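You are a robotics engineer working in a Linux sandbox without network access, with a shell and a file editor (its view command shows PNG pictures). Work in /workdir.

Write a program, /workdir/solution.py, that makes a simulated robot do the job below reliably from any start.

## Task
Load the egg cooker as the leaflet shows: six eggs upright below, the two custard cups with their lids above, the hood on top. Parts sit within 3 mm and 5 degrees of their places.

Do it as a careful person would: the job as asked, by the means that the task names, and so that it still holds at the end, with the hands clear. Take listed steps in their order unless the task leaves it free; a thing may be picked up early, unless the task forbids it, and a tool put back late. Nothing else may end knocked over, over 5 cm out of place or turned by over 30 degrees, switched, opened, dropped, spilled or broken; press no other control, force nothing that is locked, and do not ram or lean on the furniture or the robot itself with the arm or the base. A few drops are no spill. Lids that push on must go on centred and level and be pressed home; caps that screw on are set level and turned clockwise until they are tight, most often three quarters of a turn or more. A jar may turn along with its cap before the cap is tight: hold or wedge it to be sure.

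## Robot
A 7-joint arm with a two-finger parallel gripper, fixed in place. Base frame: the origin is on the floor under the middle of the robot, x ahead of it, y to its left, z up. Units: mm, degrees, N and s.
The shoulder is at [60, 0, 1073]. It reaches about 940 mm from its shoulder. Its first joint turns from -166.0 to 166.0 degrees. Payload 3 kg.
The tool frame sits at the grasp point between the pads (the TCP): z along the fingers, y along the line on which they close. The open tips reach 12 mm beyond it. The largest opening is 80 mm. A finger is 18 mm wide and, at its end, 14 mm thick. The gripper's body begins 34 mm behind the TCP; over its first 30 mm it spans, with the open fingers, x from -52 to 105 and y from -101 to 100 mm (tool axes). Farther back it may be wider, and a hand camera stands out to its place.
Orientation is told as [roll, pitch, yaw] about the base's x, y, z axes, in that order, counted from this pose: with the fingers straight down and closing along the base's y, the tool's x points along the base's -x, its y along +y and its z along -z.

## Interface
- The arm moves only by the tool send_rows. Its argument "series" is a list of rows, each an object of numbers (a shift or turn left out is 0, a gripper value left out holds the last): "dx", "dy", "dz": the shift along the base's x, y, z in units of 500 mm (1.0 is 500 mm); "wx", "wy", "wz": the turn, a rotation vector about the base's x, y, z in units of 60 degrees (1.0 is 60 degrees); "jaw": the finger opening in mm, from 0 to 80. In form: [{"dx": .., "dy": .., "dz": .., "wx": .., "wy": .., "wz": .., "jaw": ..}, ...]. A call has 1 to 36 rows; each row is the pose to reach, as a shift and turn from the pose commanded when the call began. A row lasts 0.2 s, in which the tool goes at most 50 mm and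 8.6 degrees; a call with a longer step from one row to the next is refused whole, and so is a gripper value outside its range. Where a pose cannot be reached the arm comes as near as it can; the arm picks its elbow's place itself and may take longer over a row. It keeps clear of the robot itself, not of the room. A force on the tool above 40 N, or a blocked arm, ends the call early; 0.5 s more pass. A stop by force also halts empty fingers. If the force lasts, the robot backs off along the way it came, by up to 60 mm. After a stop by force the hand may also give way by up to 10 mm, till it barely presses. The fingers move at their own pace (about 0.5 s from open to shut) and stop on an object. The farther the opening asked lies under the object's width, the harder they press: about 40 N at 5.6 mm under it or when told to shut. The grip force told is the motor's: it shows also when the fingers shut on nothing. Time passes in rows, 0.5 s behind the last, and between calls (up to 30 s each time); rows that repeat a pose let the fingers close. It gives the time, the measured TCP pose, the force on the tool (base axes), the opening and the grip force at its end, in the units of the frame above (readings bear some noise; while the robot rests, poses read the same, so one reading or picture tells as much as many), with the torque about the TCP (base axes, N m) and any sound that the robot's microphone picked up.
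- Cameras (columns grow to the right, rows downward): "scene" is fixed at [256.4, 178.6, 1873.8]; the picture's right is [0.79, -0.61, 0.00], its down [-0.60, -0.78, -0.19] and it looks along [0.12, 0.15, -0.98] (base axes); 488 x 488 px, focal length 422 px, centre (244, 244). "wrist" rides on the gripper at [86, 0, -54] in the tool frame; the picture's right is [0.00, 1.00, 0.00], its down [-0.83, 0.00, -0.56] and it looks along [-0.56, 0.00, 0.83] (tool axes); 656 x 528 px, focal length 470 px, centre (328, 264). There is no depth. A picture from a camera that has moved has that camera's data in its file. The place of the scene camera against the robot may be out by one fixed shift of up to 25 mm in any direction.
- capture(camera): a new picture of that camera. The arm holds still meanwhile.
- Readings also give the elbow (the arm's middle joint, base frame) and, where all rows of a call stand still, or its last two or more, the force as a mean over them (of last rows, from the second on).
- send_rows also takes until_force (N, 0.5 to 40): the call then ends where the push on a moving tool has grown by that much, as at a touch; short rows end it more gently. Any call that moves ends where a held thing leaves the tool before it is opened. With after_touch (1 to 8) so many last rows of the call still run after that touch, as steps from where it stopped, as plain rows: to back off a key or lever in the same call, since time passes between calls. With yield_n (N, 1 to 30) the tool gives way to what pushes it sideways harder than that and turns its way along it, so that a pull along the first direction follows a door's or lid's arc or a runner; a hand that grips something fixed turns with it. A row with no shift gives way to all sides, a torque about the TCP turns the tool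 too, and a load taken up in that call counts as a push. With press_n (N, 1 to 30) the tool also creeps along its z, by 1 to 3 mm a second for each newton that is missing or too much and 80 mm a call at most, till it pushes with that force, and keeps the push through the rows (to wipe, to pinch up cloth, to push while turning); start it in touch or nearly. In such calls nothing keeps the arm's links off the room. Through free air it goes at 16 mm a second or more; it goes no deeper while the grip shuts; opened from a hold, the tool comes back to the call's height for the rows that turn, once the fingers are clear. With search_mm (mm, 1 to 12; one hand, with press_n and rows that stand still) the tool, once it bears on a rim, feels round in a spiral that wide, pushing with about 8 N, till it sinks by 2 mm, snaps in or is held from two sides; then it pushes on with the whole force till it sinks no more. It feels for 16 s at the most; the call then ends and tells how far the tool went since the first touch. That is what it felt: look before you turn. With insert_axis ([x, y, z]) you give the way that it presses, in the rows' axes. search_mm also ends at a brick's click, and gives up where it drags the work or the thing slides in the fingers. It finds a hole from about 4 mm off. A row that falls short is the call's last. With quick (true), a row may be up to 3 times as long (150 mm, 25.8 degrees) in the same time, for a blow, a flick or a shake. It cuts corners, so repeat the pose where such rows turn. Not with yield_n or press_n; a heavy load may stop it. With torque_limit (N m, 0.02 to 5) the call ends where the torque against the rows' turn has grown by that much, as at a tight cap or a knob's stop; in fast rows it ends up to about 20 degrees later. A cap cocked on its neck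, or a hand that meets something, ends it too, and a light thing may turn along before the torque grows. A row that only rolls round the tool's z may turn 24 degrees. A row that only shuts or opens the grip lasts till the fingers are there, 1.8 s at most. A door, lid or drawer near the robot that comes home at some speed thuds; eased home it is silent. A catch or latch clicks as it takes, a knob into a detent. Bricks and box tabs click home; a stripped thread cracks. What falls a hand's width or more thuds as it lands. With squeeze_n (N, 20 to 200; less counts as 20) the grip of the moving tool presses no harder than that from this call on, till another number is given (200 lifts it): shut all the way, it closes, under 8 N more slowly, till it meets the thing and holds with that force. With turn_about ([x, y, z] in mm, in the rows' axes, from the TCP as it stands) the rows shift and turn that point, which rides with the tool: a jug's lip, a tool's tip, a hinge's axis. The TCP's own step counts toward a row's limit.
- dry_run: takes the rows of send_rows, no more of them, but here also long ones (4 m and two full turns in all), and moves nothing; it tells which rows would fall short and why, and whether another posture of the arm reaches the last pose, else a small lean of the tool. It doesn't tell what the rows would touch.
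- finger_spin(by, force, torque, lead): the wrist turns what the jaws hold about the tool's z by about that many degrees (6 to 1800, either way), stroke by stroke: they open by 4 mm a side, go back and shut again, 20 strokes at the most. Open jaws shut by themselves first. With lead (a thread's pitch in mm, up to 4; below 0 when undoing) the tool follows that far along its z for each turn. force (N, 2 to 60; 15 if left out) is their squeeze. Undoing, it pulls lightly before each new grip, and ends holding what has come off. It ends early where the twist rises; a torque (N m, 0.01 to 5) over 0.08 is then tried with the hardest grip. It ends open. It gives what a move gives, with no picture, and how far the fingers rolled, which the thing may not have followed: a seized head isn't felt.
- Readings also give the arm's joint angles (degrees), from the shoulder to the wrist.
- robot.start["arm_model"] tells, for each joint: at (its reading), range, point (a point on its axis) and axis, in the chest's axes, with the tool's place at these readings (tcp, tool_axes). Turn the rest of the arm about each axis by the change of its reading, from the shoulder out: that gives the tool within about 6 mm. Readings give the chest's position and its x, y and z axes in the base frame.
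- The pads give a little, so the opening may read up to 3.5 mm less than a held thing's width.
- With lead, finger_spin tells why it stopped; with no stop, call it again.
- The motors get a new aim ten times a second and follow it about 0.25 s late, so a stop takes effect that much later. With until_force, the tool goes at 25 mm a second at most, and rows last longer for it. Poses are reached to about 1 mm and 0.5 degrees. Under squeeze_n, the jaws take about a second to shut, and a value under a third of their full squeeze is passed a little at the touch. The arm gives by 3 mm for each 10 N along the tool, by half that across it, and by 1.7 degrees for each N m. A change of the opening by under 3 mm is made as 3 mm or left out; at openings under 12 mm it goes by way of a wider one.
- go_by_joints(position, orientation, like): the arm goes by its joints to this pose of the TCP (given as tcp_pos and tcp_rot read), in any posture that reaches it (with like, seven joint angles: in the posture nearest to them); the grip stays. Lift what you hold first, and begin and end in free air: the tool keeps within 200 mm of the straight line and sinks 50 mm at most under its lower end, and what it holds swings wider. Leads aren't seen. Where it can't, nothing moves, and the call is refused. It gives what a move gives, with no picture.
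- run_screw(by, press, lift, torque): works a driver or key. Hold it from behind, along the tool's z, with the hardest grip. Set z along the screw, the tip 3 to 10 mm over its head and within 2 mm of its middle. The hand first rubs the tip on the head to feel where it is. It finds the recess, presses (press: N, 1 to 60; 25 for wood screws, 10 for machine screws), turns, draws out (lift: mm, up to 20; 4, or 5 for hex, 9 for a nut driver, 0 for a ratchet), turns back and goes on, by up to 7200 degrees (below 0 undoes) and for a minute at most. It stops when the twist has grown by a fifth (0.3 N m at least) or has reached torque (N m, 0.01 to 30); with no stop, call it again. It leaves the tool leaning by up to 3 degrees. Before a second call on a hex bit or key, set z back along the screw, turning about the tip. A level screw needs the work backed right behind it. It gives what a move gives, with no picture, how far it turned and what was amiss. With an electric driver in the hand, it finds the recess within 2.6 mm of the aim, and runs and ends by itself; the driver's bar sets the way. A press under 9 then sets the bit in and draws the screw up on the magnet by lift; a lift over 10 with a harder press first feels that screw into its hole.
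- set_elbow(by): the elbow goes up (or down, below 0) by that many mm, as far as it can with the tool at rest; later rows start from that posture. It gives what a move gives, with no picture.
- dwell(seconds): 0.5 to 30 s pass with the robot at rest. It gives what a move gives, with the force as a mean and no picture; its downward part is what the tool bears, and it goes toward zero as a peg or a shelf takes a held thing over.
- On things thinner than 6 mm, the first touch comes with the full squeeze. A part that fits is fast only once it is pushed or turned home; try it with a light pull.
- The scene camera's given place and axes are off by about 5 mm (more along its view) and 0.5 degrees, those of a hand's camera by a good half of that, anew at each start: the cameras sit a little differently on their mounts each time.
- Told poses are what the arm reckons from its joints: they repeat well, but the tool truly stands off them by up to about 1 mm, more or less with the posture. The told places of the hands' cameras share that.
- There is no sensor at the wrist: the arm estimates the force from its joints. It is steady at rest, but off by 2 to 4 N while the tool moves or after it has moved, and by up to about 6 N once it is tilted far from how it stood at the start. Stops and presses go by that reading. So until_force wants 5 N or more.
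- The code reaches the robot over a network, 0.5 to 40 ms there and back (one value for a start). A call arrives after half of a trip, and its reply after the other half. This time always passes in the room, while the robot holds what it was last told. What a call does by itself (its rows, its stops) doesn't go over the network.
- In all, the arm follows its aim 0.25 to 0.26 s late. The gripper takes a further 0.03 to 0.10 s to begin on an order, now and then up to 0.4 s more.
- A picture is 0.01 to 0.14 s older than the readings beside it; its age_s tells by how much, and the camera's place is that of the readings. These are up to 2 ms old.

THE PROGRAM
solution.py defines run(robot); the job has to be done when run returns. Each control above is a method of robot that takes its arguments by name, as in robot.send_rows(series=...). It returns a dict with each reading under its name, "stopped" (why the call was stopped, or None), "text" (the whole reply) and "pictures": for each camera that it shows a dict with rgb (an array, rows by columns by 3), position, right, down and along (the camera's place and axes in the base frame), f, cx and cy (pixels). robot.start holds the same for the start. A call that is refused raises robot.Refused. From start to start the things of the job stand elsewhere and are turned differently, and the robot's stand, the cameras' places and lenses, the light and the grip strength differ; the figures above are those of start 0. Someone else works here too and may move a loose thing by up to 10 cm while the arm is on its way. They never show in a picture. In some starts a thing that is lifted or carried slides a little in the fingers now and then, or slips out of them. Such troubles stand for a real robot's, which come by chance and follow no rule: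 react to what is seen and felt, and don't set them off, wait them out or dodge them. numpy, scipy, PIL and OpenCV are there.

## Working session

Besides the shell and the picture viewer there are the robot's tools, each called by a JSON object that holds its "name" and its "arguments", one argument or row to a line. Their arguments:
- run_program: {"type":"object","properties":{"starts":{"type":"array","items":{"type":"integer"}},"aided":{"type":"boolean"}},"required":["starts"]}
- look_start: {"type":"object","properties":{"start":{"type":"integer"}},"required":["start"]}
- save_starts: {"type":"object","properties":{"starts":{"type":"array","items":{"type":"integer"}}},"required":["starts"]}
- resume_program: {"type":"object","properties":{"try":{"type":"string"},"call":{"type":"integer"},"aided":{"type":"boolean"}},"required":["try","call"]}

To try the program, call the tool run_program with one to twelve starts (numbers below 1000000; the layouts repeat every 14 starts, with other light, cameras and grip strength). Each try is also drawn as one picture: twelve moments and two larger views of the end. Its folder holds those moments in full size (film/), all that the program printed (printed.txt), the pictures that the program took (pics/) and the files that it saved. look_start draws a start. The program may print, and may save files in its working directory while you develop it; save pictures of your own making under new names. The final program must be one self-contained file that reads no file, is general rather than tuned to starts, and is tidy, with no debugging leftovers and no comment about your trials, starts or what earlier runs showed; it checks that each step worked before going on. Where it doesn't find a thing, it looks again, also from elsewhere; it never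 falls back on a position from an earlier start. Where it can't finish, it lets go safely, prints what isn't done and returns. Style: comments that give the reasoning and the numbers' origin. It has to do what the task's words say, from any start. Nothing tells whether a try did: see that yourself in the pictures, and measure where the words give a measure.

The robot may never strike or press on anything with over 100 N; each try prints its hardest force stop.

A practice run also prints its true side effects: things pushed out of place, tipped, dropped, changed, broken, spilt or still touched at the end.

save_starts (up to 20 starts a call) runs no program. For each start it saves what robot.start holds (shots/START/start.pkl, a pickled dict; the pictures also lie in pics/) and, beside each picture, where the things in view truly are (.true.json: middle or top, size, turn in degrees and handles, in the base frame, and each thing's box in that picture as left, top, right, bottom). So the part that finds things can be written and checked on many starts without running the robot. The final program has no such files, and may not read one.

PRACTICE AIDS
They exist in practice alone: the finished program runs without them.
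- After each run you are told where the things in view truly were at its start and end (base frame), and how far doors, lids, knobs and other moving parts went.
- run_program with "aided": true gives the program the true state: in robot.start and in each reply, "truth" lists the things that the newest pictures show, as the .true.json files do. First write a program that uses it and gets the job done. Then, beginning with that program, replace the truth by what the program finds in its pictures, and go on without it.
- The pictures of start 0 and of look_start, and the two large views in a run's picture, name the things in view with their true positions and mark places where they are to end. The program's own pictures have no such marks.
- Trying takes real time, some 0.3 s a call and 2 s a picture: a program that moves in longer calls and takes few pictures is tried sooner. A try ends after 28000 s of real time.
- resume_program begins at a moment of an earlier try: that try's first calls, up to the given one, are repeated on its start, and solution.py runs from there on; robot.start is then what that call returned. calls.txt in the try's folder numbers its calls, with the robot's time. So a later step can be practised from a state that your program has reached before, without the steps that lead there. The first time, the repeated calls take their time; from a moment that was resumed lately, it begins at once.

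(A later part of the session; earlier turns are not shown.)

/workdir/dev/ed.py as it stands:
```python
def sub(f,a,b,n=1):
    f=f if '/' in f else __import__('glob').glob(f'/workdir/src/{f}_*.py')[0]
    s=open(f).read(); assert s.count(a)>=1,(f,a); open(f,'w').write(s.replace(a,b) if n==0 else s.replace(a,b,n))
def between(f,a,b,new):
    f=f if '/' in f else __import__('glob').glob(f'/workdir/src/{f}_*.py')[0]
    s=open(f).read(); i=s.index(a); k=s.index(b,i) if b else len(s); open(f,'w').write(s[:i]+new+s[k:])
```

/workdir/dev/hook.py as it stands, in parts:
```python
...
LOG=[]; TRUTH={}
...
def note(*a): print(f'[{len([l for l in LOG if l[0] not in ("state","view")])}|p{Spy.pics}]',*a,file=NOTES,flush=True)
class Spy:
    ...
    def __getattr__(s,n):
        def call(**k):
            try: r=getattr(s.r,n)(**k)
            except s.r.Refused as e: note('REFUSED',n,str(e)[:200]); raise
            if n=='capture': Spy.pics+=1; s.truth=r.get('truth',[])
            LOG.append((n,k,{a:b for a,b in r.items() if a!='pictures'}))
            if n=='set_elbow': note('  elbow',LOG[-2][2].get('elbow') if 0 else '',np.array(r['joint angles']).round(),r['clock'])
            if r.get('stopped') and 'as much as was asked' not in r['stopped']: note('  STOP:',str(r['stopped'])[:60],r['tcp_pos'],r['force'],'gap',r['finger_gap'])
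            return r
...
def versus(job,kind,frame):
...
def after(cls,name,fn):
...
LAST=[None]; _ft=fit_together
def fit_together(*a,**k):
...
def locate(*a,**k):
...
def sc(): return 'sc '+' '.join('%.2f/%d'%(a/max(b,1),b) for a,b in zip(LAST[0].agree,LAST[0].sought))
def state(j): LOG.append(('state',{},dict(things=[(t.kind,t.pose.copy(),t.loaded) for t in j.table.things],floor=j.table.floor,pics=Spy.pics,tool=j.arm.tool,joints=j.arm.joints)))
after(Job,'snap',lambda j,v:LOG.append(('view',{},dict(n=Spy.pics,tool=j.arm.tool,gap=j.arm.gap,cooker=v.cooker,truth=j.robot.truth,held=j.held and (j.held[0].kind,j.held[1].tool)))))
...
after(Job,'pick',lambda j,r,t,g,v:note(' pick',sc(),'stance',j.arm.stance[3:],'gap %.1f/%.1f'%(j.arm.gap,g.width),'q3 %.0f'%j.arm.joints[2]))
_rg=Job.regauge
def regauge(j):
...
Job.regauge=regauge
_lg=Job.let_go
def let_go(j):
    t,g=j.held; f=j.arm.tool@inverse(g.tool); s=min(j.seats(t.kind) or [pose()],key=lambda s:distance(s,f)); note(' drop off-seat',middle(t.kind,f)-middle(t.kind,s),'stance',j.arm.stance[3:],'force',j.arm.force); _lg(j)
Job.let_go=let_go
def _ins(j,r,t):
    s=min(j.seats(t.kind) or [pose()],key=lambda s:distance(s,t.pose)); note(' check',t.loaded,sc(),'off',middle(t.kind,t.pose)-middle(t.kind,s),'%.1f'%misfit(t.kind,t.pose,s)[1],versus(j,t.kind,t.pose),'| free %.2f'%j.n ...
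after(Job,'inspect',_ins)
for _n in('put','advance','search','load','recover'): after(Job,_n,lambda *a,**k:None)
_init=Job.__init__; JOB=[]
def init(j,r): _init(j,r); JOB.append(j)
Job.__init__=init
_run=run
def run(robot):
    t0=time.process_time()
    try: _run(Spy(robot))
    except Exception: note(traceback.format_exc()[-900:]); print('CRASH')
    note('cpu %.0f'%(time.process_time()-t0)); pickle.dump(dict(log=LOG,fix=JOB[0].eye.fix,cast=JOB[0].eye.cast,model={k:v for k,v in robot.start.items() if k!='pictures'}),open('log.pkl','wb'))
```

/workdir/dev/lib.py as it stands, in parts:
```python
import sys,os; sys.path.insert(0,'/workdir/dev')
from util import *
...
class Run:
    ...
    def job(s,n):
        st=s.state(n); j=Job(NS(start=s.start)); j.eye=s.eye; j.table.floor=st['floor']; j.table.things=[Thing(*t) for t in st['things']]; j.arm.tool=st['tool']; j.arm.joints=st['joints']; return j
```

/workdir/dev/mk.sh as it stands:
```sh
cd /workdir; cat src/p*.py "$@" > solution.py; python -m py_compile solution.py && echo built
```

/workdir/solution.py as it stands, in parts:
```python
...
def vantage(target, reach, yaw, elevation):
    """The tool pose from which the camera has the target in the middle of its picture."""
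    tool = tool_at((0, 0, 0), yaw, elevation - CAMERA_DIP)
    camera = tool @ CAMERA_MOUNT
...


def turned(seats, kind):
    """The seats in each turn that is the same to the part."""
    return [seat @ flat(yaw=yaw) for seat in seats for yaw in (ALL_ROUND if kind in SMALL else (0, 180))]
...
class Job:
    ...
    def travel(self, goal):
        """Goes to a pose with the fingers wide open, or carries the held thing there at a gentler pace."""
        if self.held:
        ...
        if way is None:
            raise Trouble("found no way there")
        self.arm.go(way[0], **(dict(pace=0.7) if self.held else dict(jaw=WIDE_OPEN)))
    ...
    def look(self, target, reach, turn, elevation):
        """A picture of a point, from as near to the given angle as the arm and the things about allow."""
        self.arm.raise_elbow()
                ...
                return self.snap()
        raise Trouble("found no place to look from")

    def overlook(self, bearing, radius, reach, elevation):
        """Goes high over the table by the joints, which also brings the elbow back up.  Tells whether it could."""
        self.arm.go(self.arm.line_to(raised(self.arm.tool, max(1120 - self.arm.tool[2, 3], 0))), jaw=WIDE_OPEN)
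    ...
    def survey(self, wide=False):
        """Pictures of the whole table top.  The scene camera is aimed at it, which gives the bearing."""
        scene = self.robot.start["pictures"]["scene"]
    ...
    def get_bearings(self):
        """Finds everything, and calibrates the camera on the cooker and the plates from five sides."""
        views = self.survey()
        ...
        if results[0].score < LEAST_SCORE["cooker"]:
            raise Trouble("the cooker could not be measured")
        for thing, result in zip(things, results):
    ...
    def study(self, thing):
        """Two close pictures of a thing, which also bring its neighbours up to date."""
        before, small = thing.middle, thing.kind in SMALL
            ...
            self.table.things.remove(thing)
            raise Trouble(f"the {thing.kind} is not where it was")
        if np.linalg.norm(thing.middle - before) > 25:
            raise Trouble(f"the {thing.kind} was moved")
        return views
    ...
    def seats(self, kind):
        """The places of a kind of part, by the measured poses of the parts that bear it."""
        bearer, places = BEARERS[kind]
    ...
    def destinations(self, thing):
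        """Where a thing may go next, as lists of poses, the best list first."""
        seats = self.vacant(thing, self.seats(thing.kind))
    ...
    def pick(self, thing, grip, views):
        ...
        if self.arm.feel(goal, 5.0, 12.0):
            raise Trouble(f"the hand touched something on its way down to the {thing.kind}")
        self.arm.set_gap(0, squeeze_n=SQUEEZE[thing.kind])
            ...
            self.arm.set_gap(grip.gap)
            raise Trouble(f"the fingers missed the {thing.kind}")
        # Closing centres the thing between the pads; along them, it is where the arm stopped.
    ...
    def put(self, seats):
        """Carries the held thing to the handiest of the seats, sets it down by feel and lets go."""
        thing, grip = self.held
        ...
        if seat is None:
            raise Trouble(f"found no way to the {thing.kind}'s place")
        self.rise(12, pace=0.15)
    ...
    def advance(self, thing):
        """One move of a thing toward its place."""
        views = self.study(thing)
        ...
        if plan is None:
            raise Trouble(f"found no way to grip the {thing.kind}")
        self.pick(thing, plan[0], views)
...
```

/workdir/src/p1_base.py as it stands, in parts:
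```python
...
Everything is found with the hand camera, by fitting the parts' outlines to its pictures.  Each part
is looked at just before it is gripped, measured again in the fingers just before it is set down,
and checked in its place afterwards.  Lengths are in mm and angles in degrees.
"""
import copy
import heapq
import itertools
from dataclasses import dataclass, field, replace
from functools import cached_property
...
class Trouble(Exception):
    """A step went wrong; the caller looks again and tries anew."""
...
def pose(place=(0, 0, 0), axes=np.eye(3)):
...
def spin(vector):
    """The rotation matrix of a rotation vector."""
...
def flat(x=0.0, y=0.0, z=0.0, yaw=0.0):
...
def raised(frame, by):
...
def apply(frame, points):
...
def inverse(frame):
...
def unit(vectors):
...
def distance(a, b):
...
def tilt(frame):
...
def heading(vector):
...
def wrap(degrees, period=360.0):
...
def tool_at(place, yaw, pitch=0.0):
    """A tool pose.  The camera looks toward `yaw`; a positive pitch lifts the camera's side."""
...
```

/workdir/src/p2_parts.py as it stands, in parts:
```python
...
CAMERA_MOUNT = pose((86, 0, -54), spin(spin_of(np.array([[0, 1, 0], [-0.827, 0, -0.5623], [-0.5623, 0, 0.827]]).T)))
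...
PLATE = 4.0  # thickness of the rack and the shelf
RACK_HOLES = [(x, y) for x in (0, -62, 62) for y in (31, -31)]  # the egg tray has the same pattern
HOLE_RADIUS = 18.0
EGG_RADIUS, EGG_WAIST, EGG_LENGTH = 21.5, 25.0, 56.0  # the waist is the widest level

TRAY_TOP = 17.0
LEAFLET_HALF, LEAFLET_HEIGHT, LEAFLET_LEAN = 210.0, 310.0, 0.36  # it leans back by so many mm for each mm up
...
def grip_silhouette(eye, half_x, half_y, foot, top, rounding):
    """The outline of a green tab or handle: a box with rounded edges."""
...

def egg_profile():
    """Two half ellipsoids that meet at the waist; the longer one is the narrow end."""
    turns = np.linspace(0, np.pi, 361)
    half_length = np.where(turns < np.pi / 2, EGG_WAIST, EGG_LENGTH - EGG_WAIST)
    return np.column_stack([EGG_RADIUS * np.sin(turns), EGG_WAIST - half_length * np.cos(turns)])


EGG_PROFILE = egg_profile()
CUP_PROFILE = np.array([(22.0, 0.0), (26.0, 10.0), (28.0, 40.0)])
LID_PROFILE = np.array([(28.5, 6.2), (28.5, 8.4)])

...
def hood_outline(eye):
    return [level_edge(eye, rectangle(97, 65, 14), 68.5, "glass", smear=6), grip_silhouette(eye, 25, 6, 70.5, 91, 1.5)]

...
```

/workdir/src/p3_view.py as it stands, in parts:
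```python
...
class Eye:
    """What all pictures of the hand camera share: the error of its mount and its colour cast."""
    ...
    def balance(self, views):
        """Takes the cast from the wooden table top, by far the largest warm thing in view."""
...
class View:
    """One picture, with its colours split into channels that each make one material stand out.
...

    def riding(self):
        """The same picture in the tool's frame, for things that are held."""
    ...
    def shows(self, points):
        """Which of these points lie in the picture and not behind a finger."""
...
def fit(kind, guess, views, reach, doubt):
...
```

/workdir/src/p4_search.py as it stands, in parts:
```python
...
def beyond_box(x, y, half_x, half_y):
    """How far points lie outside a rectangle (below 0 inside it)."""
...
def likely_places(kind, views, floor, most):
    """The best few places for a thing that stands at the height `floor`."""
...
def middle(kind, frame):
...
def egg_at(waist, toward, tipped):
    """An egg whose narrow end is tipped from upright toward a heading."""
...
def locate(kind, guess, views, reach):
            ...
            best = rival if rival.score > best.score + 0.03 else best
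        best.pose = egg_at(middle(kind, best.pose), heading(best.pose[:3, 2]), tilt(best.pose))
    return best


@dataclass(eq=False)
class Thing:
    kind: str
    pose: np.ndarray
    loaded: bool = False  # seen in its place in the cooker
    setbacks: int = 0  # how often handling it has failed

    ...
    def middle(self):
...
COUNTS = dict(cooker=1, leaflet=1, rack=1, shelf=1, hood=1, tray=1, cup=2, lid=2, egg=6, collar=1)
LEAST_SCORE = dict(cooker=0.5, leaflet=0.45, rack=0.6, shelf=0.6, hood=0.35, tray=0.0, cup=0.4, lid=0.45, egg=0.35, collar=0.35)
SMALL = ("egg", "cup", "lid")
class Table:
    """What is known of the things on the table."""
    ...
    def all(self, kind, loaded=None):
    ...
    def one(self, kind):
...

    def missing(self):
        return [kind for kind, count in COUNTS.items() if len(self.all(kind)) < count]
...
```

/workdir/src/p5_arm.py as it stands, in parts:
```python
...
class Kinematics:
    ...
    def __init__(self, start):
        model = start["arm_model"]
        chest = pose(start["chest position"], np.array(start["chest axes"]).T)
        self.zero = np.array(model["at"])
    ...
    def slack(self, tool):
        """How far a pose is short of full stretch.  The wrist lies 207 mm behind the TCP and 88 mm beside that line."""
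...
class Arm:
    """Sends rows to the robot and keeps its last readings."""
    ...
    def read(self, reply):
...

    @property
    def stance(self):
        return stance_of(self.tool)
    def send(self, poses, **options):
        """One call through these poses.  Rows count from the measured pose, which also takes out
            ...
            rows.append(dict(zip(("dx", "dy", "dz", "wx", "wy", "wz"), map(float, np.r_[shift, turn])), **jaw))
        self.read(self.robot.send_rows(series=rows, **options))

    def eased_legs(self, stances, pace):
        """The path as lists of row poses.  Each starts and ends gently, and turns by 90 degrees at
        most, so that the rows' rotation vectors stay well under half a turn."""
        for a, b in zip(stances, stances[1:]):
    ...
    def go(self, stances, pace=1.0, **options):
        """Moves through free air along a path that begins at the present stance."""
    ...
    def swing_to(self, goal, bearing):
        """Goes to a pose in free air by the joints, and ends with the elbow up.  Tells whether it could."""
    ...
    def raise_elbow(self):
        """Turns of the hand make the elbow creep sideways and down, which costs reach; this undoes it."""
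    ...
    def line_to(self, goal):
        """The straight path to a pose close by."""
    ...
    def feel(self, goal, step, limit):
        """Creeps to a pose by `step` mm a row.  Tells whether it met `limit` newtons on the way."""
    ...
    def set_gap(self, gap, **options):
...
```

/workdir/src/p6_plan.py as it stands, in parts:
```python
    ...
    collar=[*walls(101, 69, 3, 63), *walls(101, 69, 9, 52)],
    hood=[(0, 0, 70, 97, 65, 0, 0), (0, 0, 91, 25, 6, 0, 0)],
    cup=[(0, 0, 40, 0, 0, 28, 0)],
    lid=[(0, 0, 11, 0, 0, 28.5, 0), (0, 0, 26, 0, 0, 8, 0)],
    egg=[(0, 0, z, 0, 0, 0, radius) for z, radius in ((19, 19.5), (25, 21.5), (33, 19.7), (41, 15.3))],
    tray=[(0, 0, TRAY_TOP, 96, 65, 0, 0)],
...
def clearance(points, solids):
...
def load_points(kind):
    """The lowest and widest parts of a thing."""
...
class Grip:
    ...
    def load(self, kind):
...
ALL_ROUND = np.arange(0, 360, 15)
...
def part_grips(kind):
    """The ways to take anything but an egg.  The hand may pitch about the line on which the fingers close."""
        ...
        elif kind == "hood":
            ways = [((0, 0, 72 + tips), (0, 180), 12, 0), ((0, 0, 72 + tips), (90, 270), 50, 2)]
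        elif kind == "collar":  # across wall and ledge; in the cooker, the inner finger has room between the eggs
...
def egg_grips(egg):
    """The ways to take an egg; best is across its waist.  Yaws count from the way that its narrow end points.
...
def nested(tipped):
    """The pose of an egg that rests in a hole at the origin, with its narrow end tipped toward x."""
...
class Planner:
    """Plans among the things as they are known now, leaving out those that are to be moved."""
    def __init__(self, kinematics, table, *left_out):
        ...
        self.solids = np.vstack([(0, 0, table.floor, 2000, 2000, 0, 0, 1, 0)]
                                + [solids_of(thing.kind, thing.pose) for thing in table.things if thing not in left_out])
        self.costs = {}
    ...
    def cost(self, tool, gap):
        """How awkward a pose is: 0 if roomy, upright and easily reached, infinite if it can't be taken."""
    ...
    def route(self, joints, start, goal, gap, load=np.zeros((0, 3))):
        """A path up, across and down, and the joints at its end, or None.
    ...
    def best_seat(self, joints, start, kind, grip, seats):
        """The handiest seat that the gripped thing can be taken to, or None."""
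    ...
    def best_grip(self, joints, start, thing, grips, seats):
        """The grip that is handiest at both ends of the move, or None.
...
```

```bash
cd /workdir && cp -r src /tmp/src_bak1 && cat > /tmp/e1.py <<'EOF'
import sys; sys.path.insert(0,'/workdir/dev')
from ed import *
# parts
sub('p2','EGG_RADIUS, EGG_WAIST, EGG_LENGTH = 21.5, 25.0, 56.0  # the waist is the widest level','EGG_WAIST, EGG_LENGTH = 26.4, 56.5  # the waist is the widest level, counted from the blunt end')
between('p2','def egg_profile():','EGG_PROFILE = ','''def egg_profile():
    """(radius, height) from the blunt end up.  The series gives the shell's reach from its middle in each direction."""
    turns, orders = np.linspace(0, np.pi, 361), np.arange(6)
    terms = np.array([25.1, 0.33, 3.53, -0.53, -0.21, -0.06])
    reach, slope = np.cos(np.outer(turns, orders)) @ terms, -np.sin(np.outer(turns, orders)) @ (terms * orders)
    return np.column_stack([reach * np.sin(turns) + slope * np.cos(turns),
                            28 - reach * np.cos(turns) + slope * np.sin(turns)])


''')
sub('p2','grip_silhouette(eye, 25, 6, 70.5, 91, 1.5)','grip_silhouette(eye, 25, 7, 70.5, 91, 3)')
between('p3','    def riding(self):','    @property\n    def camera','')
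sub('p1','import copy\n','')
sub('p1','from dataclasses import dataclass, field, replace','from dataclasses import dataclass, field')
sub('p1','''is looked at just before it is gripped, measured again in the fingers just before it is set down,
and checked in its place afterwards.  Lengths are in mm and angles in degrees.''','''is looked at just before it is gripped, set down by feel, and checked in its place afterwards; one
that is not seated is taken up and set down again.  Lengths are in mm and angles in degrees.''')
# plan
sub('p6','(0, 0, 91, 25, 6, 0, 0)','(0, 0, 91, 25, 7, 0, 0)')
sub('p6','(0, 180), 12, 0), ((0, 0, 72','(0, 180), 14, 0), ((0, 0, 72')
sub('p6','((19, 19.5), (25, 21.5), (33, 19.7), (41, 15.3))','((19, 19.3), (26, 21.5), (33, 20), (41, 15.5))')
sub('p6','for thing in table.things if thing not in left_out])','for thing in table.present() if thing not in left_out])')
# search
sub('p4','''        best.pose = egg_at(middle(kind, best.pose), heading(best.pose[:3, 2]), tilt(best.pose))
''','''        best.pose = egg_at(middle(kind, best.pose), heading(best.pose[:3, 2]), tilt(best.pose))
    elif kind == "collar" and best.score < 0.5:
        # Its faint edges lie close together, so a fit can settle on the wrong ones.
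        nudges = [change for side in (-1, 1) for change in
                  (flat(z=4 * side), pose(axes=spin((3 * side, 0, 0))), pose(axes=spin((0, 2 * side, 0))))]
        best = max([best, *(fit(kind, guess @ nudge, views, 3.0, doubt) for nudge in nudges)], key=lambda rival: rival.score)
''')
sub('p4','''    setbacks: int = 0''','''    lost: bool = False  # no longer where the pose says
    setbacks: int = 0''')
between('p4','    def missing(self):',None,'''    def present(self):
        return [thing for thing in self.things if not thing.lost]

    def missing(self):
        return [kind for kind, count in COUNTS.items() if sum(thing.kind == kind for thing in self.present()) < count]

    def taken(self, kind, frame, others):
        """Whether another thing is where this one would be; that also rules out the leaflet's drawings."""
        spot = middle(kind, frame)
        for other in others:
            x, y, _ = apply(inverse(other.pose), spot)
            if other.kind == "leaflet":
                inside = y > 0 and abs(x) < LEAFLET_HALF + 0.3 * y
            elif other.kind in SMALL:
                inside = kind in SMALL and np.linalg.norm(spot - other.middle) < (36 if kind == other.kind else 24)
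            else:  # a small thing may lie on a large one, and the large ones stack in the cooker
                inside = kind not in SMALL and frame[2, 3] < self.floor + 30 and beyond_box(x, y, 95, 63) < 20
            if inside:
                return True
        return False

    def update(self, views, kinds=tuple(COUNTS), level=None):
        """Refits the loose things in view, and searches for those that are missing or not where they were.

        They are sought on the board, or at the given level.  Returns the fits of the things that were seen.
        """
        seen, doubtful = {}, []
        for thing in self.things:
            if thing.loaded or thing.kind not in kinds:
                continue
            result = locate(thing.kind, thing.pose, views, 5.0)
            others = [other for other in self.present() if other is not thing and other.kind == thing.kind]
            if result.score > max(LEAST_SCORE[thing.kind], 0.25) and not self.taken(thing.kind, result.pose, others):
                thing.pose, thing.lost, seen[thing] = result.pose, False, result
            elif thing.lost or thing.kind != "tray" and any(view.shows(thing.middle)[0] for view in views):
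                doubtful.append(thing)
        for kind in kinds:
            stale = [thing for thing in doubtful if thing.kind == kind]
            if not stale and kind not in self.missing():
                continue
            for guess in likely_places(kind, views, level or self.floor, COUNTS[kind] + 5):
                settled = [thing for thing in self.things if thing not in doubtful or thing in seen]
                if sum(thing.kind == kind for thing in settled) == COUNTS[kind]:
                    break
                if self.taken(kind, guess, settled):
                    continue
                result = locate(kind, guess, views, 10.0)
                if result.score < LEAST_SCORE[kind] or self.taken(kind, result.pose, settled):
                    continue
                # Things are moved by 10 cm at most, so a stale one nearby is this one.
                near = [thing for thing in stale if thing not in seen and (thing.lost or distance(thing.pose, result.pose) < 140)]
                if not near and len(self.all(kind)) < COUNTS[kind]:
                    near = [Thing(kind, result.pose)]
                    self.things += near
                if near:
                    thing = min(near, key=lambda thing: distance(thing.pose, result.pose))
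                    thing.pose, thing.lost, seen[thing] = result.pose, False, result
        return seen


''')
sub('p5','''        self.read(self.robot.send_rows(series=rows, **options))
''','''        try:
            self.read(self.robot.send_rows(series=rows, **options))
        except self.robot.Refused as refusal:
            raise Trouble(f"a move was refused: {refusal}") from refusal
''')
EOF
python /tmp/e1.py && grep -n EGG_RADIUS src/*.py; cat > src/p7_job.py <<'EOF'
# ----------------------------------------------------------------------------------------------
# The job
# ----------------------------------------------------------------------------------------------

ORDER = ("rack", "egg", "collar", "shelf", "cup", "lid", "hood")
CAMERA_DIP = 55.8  # how steeply the camera looks down while the fingers are upright
WIDE_OPEN = 80.0
HOVER = 70.0  # at this height over its grip, a thing is in the picture
PATIENCE = 10  # moves of one thing, before it is given up

# What bears each kind of part, and where on it.
BEARERS = dict(
    rack=("cooker", [flat(z=46)]),
    egg=("rack", [flat(x, y, PLATE) @ nested(0) for x, y in RACK_HOLES]),
    collar=("cooker", [flat(z=52)]),
    shelf=("collar", [flat(z=52)]),
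    cup=("shelf", [flat(-52, 0, PLATE), flat(52, 0, PLATE)]),
    lid=("cup", [flat(z=34)]),
    hood=("shelf", [flat(z=PLATE)]),
)
# The squeeze in N: the least that the jaws give for what is frail, more where a thing's weight has a lever.
SQUEEZE = dict(rack=60, egg=20, collar=60, shelf=60, cup=30, lid=40, hood=60)
# From this height over its seat, which is clear of all that it must pass, a part is lowered by feel.
APPROACH = dict(rack=30, egg=55, collar=60, shelf=28, cup=48, lid=22, hood=78)
# The turn up to which a part counts as seated.  The task allows 5 degrees, less the camera's error,
# but a large part that is caught on a rim leans by as little as 2.
MOST_TURN = dict(rack=1.3, egg=3.5, shelf=1.3, cup=3.0, lid=3.5, hood=1.3)


def vantage(target, reach, yaw, elevation):
    """The tool pose from which the camera has the target in the middle of its picture."""
    tool = tool_at((0, 0, 0), yaw, elevation - CAMERA_DIP)
    camera = tool @ CAMERA_MOUNT
    return pose(target - reach * camera[:3, 2] - camera[:3, 3], tool[:3, :3])


def turned(seats, kind):
    """The seats in each turn that is the same to the part."""
    return [seat @ flat(yaw=yaw) for seat in seats for yaw in (ALL_ROUND if kind in SMALL else (0, 180))]


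def misfit(kind, frame, seat):
    """How far a part is off a seat: sideways, in height and in turn."""
    shift, offset = middle(kind, frame) - middle(kind, seat), inverse(seat) @ frame
    turn = 0 if kind in SMALL else abs(wrap(heading(offset[:3, 0]), 180))
    return np.hypot(*shift[:2]), abs(shift[2]), max(turn, tilt(offset))


class Job:
    def __init__(self, robot):
        self.robot, self.arm, self.eye, self.table = robot, Arm(robot), Eye(), Table()
        self.shoulder = self.arm.kinematics.shoulder
        self.held = None  # the thing in the fingers, and its grip
        self.bay = None  # the rack's first place, which is free and level once the rack is loaded

    # ----- Moving and looking

    def planner(self, *left_out):
        return Planner(self.arm.kinematics, self.table, *left_out)

    def snap(self):
        view = View(self.robot.capture(camera="wrist")["pictures"]["wrist"], self.arm.tool, self.arm.gap, self.eye)
        view.cooker = next((cooker.pose for cooker in self.table.all("cooker")), None)
        return view

    def travel(self, goal):
        """Goes to a pose with the fingers wide open, or carries the held thing there at a gentler pace."""
        if self.held:
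            thing, grip = self.held
            way = self.planner(thing).route(self.arm.joints, self.arm.tool, goal, grip.width, grip.load(thing.kind))
        else:
            way = self.planner().route(self.arm.joints, self.arm.tool, goal, WIDE_OPEN)
        if way is None:
            raise Trouble("found no way there")
        self.arm.go(way[0], **(dict(pace=0.7) if self.held else dict(jaw=WIDE_OPEN)))

    def rise(self, by, pace=0.5):
        self.arm.go(self.arm.line_to(raised(self.arm.tool, by)), pace)

    def look(self, target, reach, turn, elevation):
        """A picture of a point, from as near to the given angle as the arm and the things about allow."""
        self.arm.raise_elbow()
        planner, options = self.planner(), []
        for aside, steeper, farther in itertools.product((0, 15, -15, 30, -30, 50, -50), (0, 10, -10, -20), (0, 60)):
            tool = vantage(target, reach + farther, heading(target - self.shoulder) + turn + aside, elevation + steeper)
            sight = target + np.outer(np.arange(90, reach, 20), -(tool @ CAMERA_MOUNT)[:3, 2])
            hidden = clearance(sight, planner.solids).min() < 20
            options.append((abs(aside) / 15 + abs(steeper) / 8 + farther / 30 + 4 * hidden, tool))
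        for _, tool in sorted(options, key=lambda option: option[0]):
            if planner.cost(raised(tool, -15), WIDE_OPEN) < np.inf and planner.route(self.arm.joints, self.arm.tool, tool, WIDE_OPEN):
                self.travel(tool)
                return self.snap()
        raise Trouble("found no place to look from")

    def overlook(self, bearing, radius=480, reach=520, elevation=86):
        """Goes high over the table by the joints, which also brings the elbow back up.  Tells whether it could."""
        high = raised(self.arm.tool, max(self.table.floor + 372 - self.arm.tool[2, 3], 0))
        while self.arm.kinematics.slack(high) < 0 and distance(high, self.arm.tool) < 600:
            high[:2, 3] += 10 * unit(self.shoulder[:2] - high[:2, 3])
        self.arm.go(self.arm.line_to(high), jaw=WIDE_OPEN)
        target = apply(flat(*self.shoulder[:2], self.table.floor, bearing), (radius, 0, 0))
        return self.arm.swing_to(vantage(target, reach, bearing, elevation), bearing)

    def survey(self, wide=False):
        """Pictures of the whole table top.  The scene camera is aimed at it, which gives the bearing."""
        scene = self.robot.start["pictures"]["scene"]
        place, along = np.array(scene["position"]), np.array(scene["along"])
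        bearing = heading(place + along * (self.table.floor - place[2]) / along[2] - self.shoulder)
        turns = np.arange(-77, 78, 11) if wide else np.arange(-60, 61, 12)
        rings = ((640, 480, 76), (380, 480, 90), (860, 560, 58)) if wide else ((480, 520, 86), (760, 560, 68))
        if self.arm.joints[0] > bearing:
            turns = -turns
        return [self.snap() for turn, ring in zip(turns, itertools.cycle(rings)) if self.overlook(bearing + turn, *ring)]

    def get_bearings(self):
        """Finds everything, and calibrates the camera on the cooker and the plates from five sides."""
        self.table.things.clear()
        views = self.survey()
        self.eye.balance(views)
        landmarks = ("cooker", "leaflet", "rack", "shelf")
        self.table.update(views, landmarks)
        if set(landmarks) & set(self.table.missing()):
            views += self.survey(wide=True)
            self.table.update(views, landmarks)
        for kind in set(landmarks) & set(self.table.missing()):
            raise Trouble(f"the {kind} was not found")
        cooker = self.table.one("cooker")
        close = [self.look(cooker.middle - (0, 0, 20), *how)
                 for how in ((280, 0, 80), (270, -90, 60), (260, 0, 45), (270, 90, 60), (260, 155, 70))]
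        things = [self.table.one(kind) for kind in ("cooker", "rack", "shelf")]
        results = fit_together([thing.kind for thing in things], [thing.pose for thing in things], close + views,
                               8.0, (10, 10, 10, 1, 1, 10), calibrate=True)
        if results[0].score < LEAST_SCORE["cooker"]:
            raise Trouble("the cooker could not be measured")
        for thing, result in zip(things, results):
            thing.pose = result.pose
        self.table.floor = cooker.pose[2, 3]
        self.table.update(views + close, [kind for kind in COUNTS if kind != "cooker"])
        self.bay = self.table.one("rack").pose

    def search(self, kind):
        """Looks for what is missing of a kind: round its last place, then all over the table, then more widely."""
        levels = [self.table.floor] + [seat[2, 3] for seat in self.seats(kind)[:1]]
        lost = [thing for thing in self.table.all(kind) if thing.lost]
        for stage in range(0 if lost else 1, 3):
            if stage == 0:
                views = [self.look(lost[0].middle, 420, turn, elevation) for turn, elevation in ((-30, 75), (40, 65))]
            else:
                views = self.survey(wide=stage == 2)
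            for level in levels:
                self.table.update(views, (kind,), level)
                if kind not in self.table.missing():
                    return

    def study(self, thing):
        """Two close pictures of a thing, which also bring its neighbours up to date."""
        before, small = thing.middle, thing.kind in SMALL
        views = [self.look(before, 190 if small else 300, 45, 52), self.look(before, 280 if small else 350, -20, 72)]
        seen = self.table.update(views, [kind for kind in COUNTS if kind != "cooker"])
        if thing not in seen:
            thing.lost = True
            raise Trouble(f"the {thing.kind} is not where it was")
        if np.linalg.norm(thing.middle - before) > 25:
            raise Trouble(f"the {thing.kind} was moved")
        self.appraise(thing, seen[thing], views)
        return views

    # ----- Where things belong

    def seats(self, kind):
        """The places of a kind of part, by the measured poses of the parts that bear it."""
        bearer, places = BEARERS[kind]
        return [thing.pose @ place for thing in self.table.all(bearer) if thing.loaded or bearer == "cooker" for place in places]

    def nearest_seat(self, thing):
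        return min(turned(self.seats(thing.kind), thing.kind), default=pose(), key=lambda seat: np.abs(seat - thing.pose).sum())

    def vacant(self, thing, seats):
        others = [other.middle for other in self.table.present() if other.kind == thing.kind and other is not thing]
        return [seat for seat in seats if all(np.linalg.norm(middle(thing.kind, seat) - spot) > 35 for spot in others)]

    def appraise(self, thing, result, views):
        """Notes whether a thing sits in a seat, by a fit of it to these views."""
        seat = self.nearest_seat(thing)
        sideways, height, turn = misfit(thing.kind, result.pose, seat)
        if sideways > 10 or thing.kind == "egg":
            thing.loaded = sideways < 2 and height < 2.5 and turn < MOST_TURN["egg"]
            return
        # A seated part is level and at a known height, which makes its place more certain.
        seated = fit(thing.kind, seat, views, 3.0, (1, 1, 0.1, 0.05, 0.05, 0.5))
        if thing.kind == "collar":
            # It is too faint to be measured as closely as the others, but it has less than a millimetre of play.
            thing.loaded, seated.pose = seated.score > max(0.33, 0.85 * result.score), seat
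        else:
            thing.loaded = sideways < 2 and height < 2.5 and turn < MOST_TURN[thing.kind]
        if thing.loaded:
            thing.pose = seated.pose

    def destinations(self, thing):
        """Where a thing may go next, as lists of poses, the best list first."""
        seats = self.vacant(thing, self.seats(thing.kind))
        if thing.kind != "egg":
            return [turned(seats, thing.kind)]
        # The holes beside the tab are hard to reach once they have neighbours, so they come first.
        beside_tab = [seat for seat in seats if distance(seat, self.table.one("rack").pose) < 50]
        tipped = tilt(thing.pose)
        choices = [turned(beside_tab, "egg"), turned(seats, "egg")] if tipped < 60 else []
        # The hand can't turn an egg by 90 degrees so near the table, but a hole holds it part way up.
        # A hole in the tray also serves to change the grip on an egg that is hemmed in.
        holes = [tray.pose @ flat(x, y, TRAY_TOP) for tray in self.table.all("tray") for x, y in RACK_HOLES]
        holes += [seat @ inverse(nested(0)) for seat in seats]
        for left in sorted({max(tipped - gain, 0) for gain in (55, 30, 0)}):
            places = self.vacant(thing, [hole @ flat(yaw=yaw) @ nested(left) for hole in holes for yaw in ALL_ROUND[::2]])
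            choices.append([place for place in places if left < tipped - 5 or distance(place, thing.pose) > 50])
        return choices

    def sidings(self, thing):
        """Free places for a thing that is in the way."""
        solids, points = self.planner(thing).solids[1:], load_points(thing.kind)
        places = [self.bay @ flat(x) for x in ((0, -60, 60) if thing.kind in SMALL else (0,))]
        return turned([place for place in places if clearance(apply(place, points), solids).min() > 6], thing.kind)

    def plan(self, thing, destinations, *left_out):
        """The grip for a thing, and the first list of poses that it can be taken to with that; or None."""
        planner = self.planner(thing, *left_out)
        grips = egg_grips(thing.pose) if thing.kind == "egg" else part_grips(thing.kind)
        for seats in filter(None, destinations):
            grip = planner.best_grip(self.arm.joints, self.arm.tool, thing, grips, seats)
            if grip:
                return grip, seats
        return None

    # ----- Handling

    def pick(self, thing, grip, views):
        """Takes a thing, after a last look from just above.  Returns where the tool closed, in the thing's frame."""
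        self.travel(raised(thing.pose @ grip.tool, HOVER))
        result = fit(thing.kind, thing.pose, views + [self.snap()], 3.0, (3, 3, 3, 2, 2, 2))
        if result.agree[-1] < 0.6 * LEAST_SCORE[thing.kind] * result.sought[-1]:
            raise Trouble(f"the {thing.kind} was moved")
        thing.pose = result.pose
        goal = thing.pose @ grip.tool
        self.arm.send([raised(goal, HOVER)] * 3, jaw=grip.gap)
        if self.arm.feel(goal, 5.0, 12.0):
            raise Trouble(f"the hand touched something on its way down to the {thing.kind}")
        self.arm.set_gap(0, squeeze_n=SQUEEZE[thing.kind])
        if not grip.width - 5 < self.arm.gap < grip.width + 3:
            self.arm.set_gap(grip.gap)
            raise Trouble(f"the fingers missed the {thing.kind}")
        self.held = thing, grip
        # Closing centres the thing between the pads; along them, it is where the arm stopped.
        error = inverse(goal) @ self.arm.tool
        return grip.tool @ flat(error[0, 3], 0, error[2, 3])

    def put(self, seats, closed_at):
        """Carries the held thing to the handiest of the seats, sets it down by feel and lets go."""
        thing, grip = self.held
        seat = self.planner(thing).best_seat(self.arm.joints, self.arm.tool, thing.kind, grip, seats)
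        if seat is None:
            raise Trouble(f"found no way to the {thing.kind}'s place")
        goal = seat @ closed_at
        self.rise(12, pace=0.15)
        self.travel(raised(goal, APPROACH[thing.kind]))
        # The slow stretch starts early enough for a thing that has slid down in the fingers.
        if not self.arm.feel(raised(goal, 14), 5.0, 10.0):
            self.arm.feel(raised(goal, -4), 1.0, 7.0)
        thing.pose = seat
        self.let_go()

    def let_go(self):
        self.arm.set_gap(self.held[1].gap)
        self.held = None
        self.rise(60)

    def inspect(self, thing):
        """Looks at a thing that was set down, and at the eggs that it could have disturbed."""
        views = [self.look(thing.middle, 190 if thing.kind in SMALL else 300, turn, 52) for turn in (-40, 45)]
        result = max((locate(thing.kind, raised(thing.pose, high), views, 5.0) for high in (0, 6)), key=lambda each: each.score)
        if result.score < 0.8 * LEAST_SCORE[thing.kind]:
            thing.lost = True
            raise Trouble(f"the {thing.kind} is not where it was set down")
        thing.pose = result.pose
        self.appraise(thing, result, views)
        for egg in self.table.all("egg", loaded=True) if thing.kind in ("egg", "collar") else ():
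            result = locate("egg", egg.pose, views, 5.0)
            sideways, _, turn = misfit("egg", result.pose, self.nearest_seat(egg))
            if result.score > 0.5 and (sideways > 3 or turn > 5):
                egg.pose, egg.loaded = result.pose, False

    def make_room(self, thing):
        """Sets aside a loose neighbour that keeps the hand from a thing."""
        neighbours = [other for other in self.table.present() if other.kind in ORDER[2:] and not other.loaded
                      and other is not thing and distance(other.pose, thing.pose) < 260]
        for other in sorted(neighbours, key=lambda other: (other.kind not in SMALL, distance(other.pose, thing.pose))):
            if self.sidings(other) and self.plan(thing, self.destinations(thing), other):
                views = self.study(other)
                plan = self.plan(other, [self.sidings(other)])
                if plan:
                    self.put(plan[1], self.pick(other, plan[0], views))
                    return
        raise Trouble(f"found no way to grip the {thing.kind}")

    def advance(self, thing):
        """One move of a thing toward its place."""
        thing.moves += 1
        views = self.study(thing)
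        if thing.loaded:
            return
        self.arm.raise_elbow()
        plan = self.plan(thing, self.destinations(thing))
        if plan:
            self.put(plan[1], self.pick(thing, plan[0], views))
            self.inspect(thing)
        elif thing.moves > 1:  # by now the others of its kind are out of the way
            self.make_room(thing)

    def free_hand(self):
        """What the hand still holds goes back to where it came from, or else straight down."""
        thing, grip = self.held
        self.arm.set_gap(0)
        if self.arm.gap < 1.5:  # it has slipped out, and lies somewhere below
            thing.pose = pose((*self.arm.tool[:2, 3], thing.pose[2, 3]), thing.pose[:3, :3])
            thing.lost, self.held = True, None
            return
        try:
            self.put([thing.pose], grip.tool)
        except Trouble:
            if self.held:
                self.arm.feel(raised(self.arm.tool, self.table.floor - self.arm.tool[2, 3]), 4.0, 7.0)
                thing.pose = self.arm.tool @ inverse(grip.tool)
                self.let_go()

    def withdraw(self):
        """Takes the empty hand up and away, and gives the arm a fresh posture."""
        try:
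            if self.held:
                self.free_hand()
            self.rise(60)
            self.overlook(heading(self.arm.tool[:3, 3] - self.shoulder))
        except Trouble as trouble:
            print(trouble)

    def undone(self):
        return [kind for kind in ORDER if len(self.table.all(kind, loaded=True)) < COUNTS[kind]]

    def step(self):
        """Works on the first kind of part that is not loaded yet.  Tells whether there is still hope for it."""
        if self.bay is None:
            self.get_bearings()
        kind = self.undone()[0]
        for other in self.undone():
            if other == kind and kind in self.table.missing() or any(thing.lost for thing in self.table.all(other)):
                self.search(other)
        waiting = [thing for thing in self.table.all(kind, loaded=False) if not thing.lost and thing.moves < PATIENCE]
        if waiting:
            self.advance(min(waiting, key=lambda thing: (thing.moves, tilt(thing.pose) > 20)))
        return bool(waiting)


def run(robot):
    job = Job(robot)
    for _ in range(3 * PATIENCE):  # setbacks in all
        try:
            while job.undone() and job.step():
                pass
            break
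        except Trouble as trouble:
            print(trouble)
        finally:
            job.withdraw()
    print("not loaded: " + ", ".join(job.undone()) if job.undone() else "the cooker is loaded")
EOF
python - <<'EOF'
import sys; sys.path.insert(0,'/workdir/dev')
from ed import *
sub('p4','    setbacks: int = 0  # how often handling it has failed','    moves: int = 0  # how often it has been worked on')
between('/workdir/dev/hook.py','_rg=Job.regauge','_init=Job.__init__','''_lg=Job.let_go
def let_go(j):
    t,g=j.held; f=j.arm.tool@inverse(g.tool); note(' drop off-seat',middle(t.kind,f)-t.middle,'stance',j.arm.stance[3:],'force',j.arm.force,'gap %.1f'%j.arm.gap); _lg(j)
Job.let_go=let_go
_ap=Job.appraise
def appraise(j,t,r,v):
    p=r.pose.copy(); s=j.nearest_seat(t); _ap(j,t,r,v)
    if distance(s,p)<40: note(' check',t.kind,t.loaded,'off',middle(t.kind,p)-middle(t.kind,s),'%.1f'%misfit(t.kind,p,s)[2],versus(j,t.kind,p),'| free %.2f'%r.score,'' if t.kind=='egg' else 'seated %.2f'%LAST[0].score,'' if t.kind=='egg' or not t.loaded else versus(j,t.kind,t.pose))
Job.appraise=appraise
_in=Job.inspect
def inspect(j,t):
    L=j.table.all('egg',True); _in(j,t); state(j)
    for e in L:
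        if not e.loaded: note(' UNLOADED egg',e.middle,'%.1f'%tilt(e.pose),versus(j,'egg',e.pose))
Job.inspect=inspect
after(Job,'search',lambda j,r,k:(note('SEARCH',k,'missing',j.table.missing()),state(j)))
_pl=Job.plan
def plan(j,t,d,*l):
    t0=time.process_time(); r=_pl(j,t,d,*l); i=r and [x is r[1] for x in d].index(True)
    if r is None or i or time.process_time()-t0>8: note(' plan',t.kind,[x.kind for x in l],'choice',i,'of',len(d),'%.0fs'%(time.process_time()-t0))
    return r
Job.plan=plan
for _n in('put','advance','inspect','step','make_room','free_hand','overlook'): after(Job,_n,lambda *a,**k:None)
''')
sub('/workdir/dev/hook.py',"(t.kind,t.pose.copy(),t.loaded) for t in j.table.things],","(t.kind,t.pose.copy(),t.loaded,t.lost,t.moves) for t in j.table.things],bay=j.bay,")
sub('/workdir/dev/hook.py',"            if n=='set_elbow': note('  elbow',LOG[-2][2].get('elbow') if 0 else '',np.array(r['joint angles']).round(),r['clock'])\n","")
sub('/workdir/dev/hook.py',"note('cpu %.0f'%(time.process_time()-t0));","note('cpu %.0f'%(time.process_time()-t0),'undone',JOB[0].undone(),'clock',[l[2].get('clock') for l in LOG if l[0]=='send_rows'][-1:]);")
sub('/workdir/dev/lib.py',"j.table.things=[Thing(*t) for t in st['things']];","j.table.things=[Thing(*t) for t in st['things']]; j.bay=st.get('bay');")
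EOF
sh dev/mk.sh dev/hook.py; cat > /tmp/t.py <<'EOF'
import sys; sys.path.insert(0,'/workdir/dev')
from lib import *
P=EGG_PROFILE; print(P[[0,-1]],P[P[:,0].argmax()]); print(nested(0)[:3,3])
# check solids cover profile
for z,r in ((19, 19.3), (26, 21.5), (33, 20), (41, 15.5)): print(z,r,np.hypot(P[:,0],P[:,1]-z).min())
import time
R=Run('014_start2'); j=R.job(87); j.bay=R.states[0]['things'][2][1]
t=j.table.all('egg',False)[0]; t0=time.time(); D=j.destinations(t); p=j.plan(t,D); print([len(d) for d in D],p and [d is p[1] for d in D],time.time()-t0)
for o in j.table.things:
    if o.kind in ORDER[2:]: print(o.kind,len(j.sidings(o)),distance(o.pose,t.pose))
EOF
python /tmp/t.py
```

```text
built
[[ 0.   -0.16]
 [ 0.   56.68]] [21.36 26.38]
[  0.     0.   -11.19]
19 19.3 19.160000000000004
26 21.5 21.356157964207046
33 20 20.129019577437695
41 15.5 15.351961492098546
[0, 24, 84, 84] [False, True, False, False] 1.826308012008667
shelf 2 323.09635529075854
hood 2 164.26715629953284
cup 72 372.5458689002897
lid 72 445.1626471516886
collar 2 604.9042146034155
lid 72 160.85860004339858
cup 72 85.73773336491927
```

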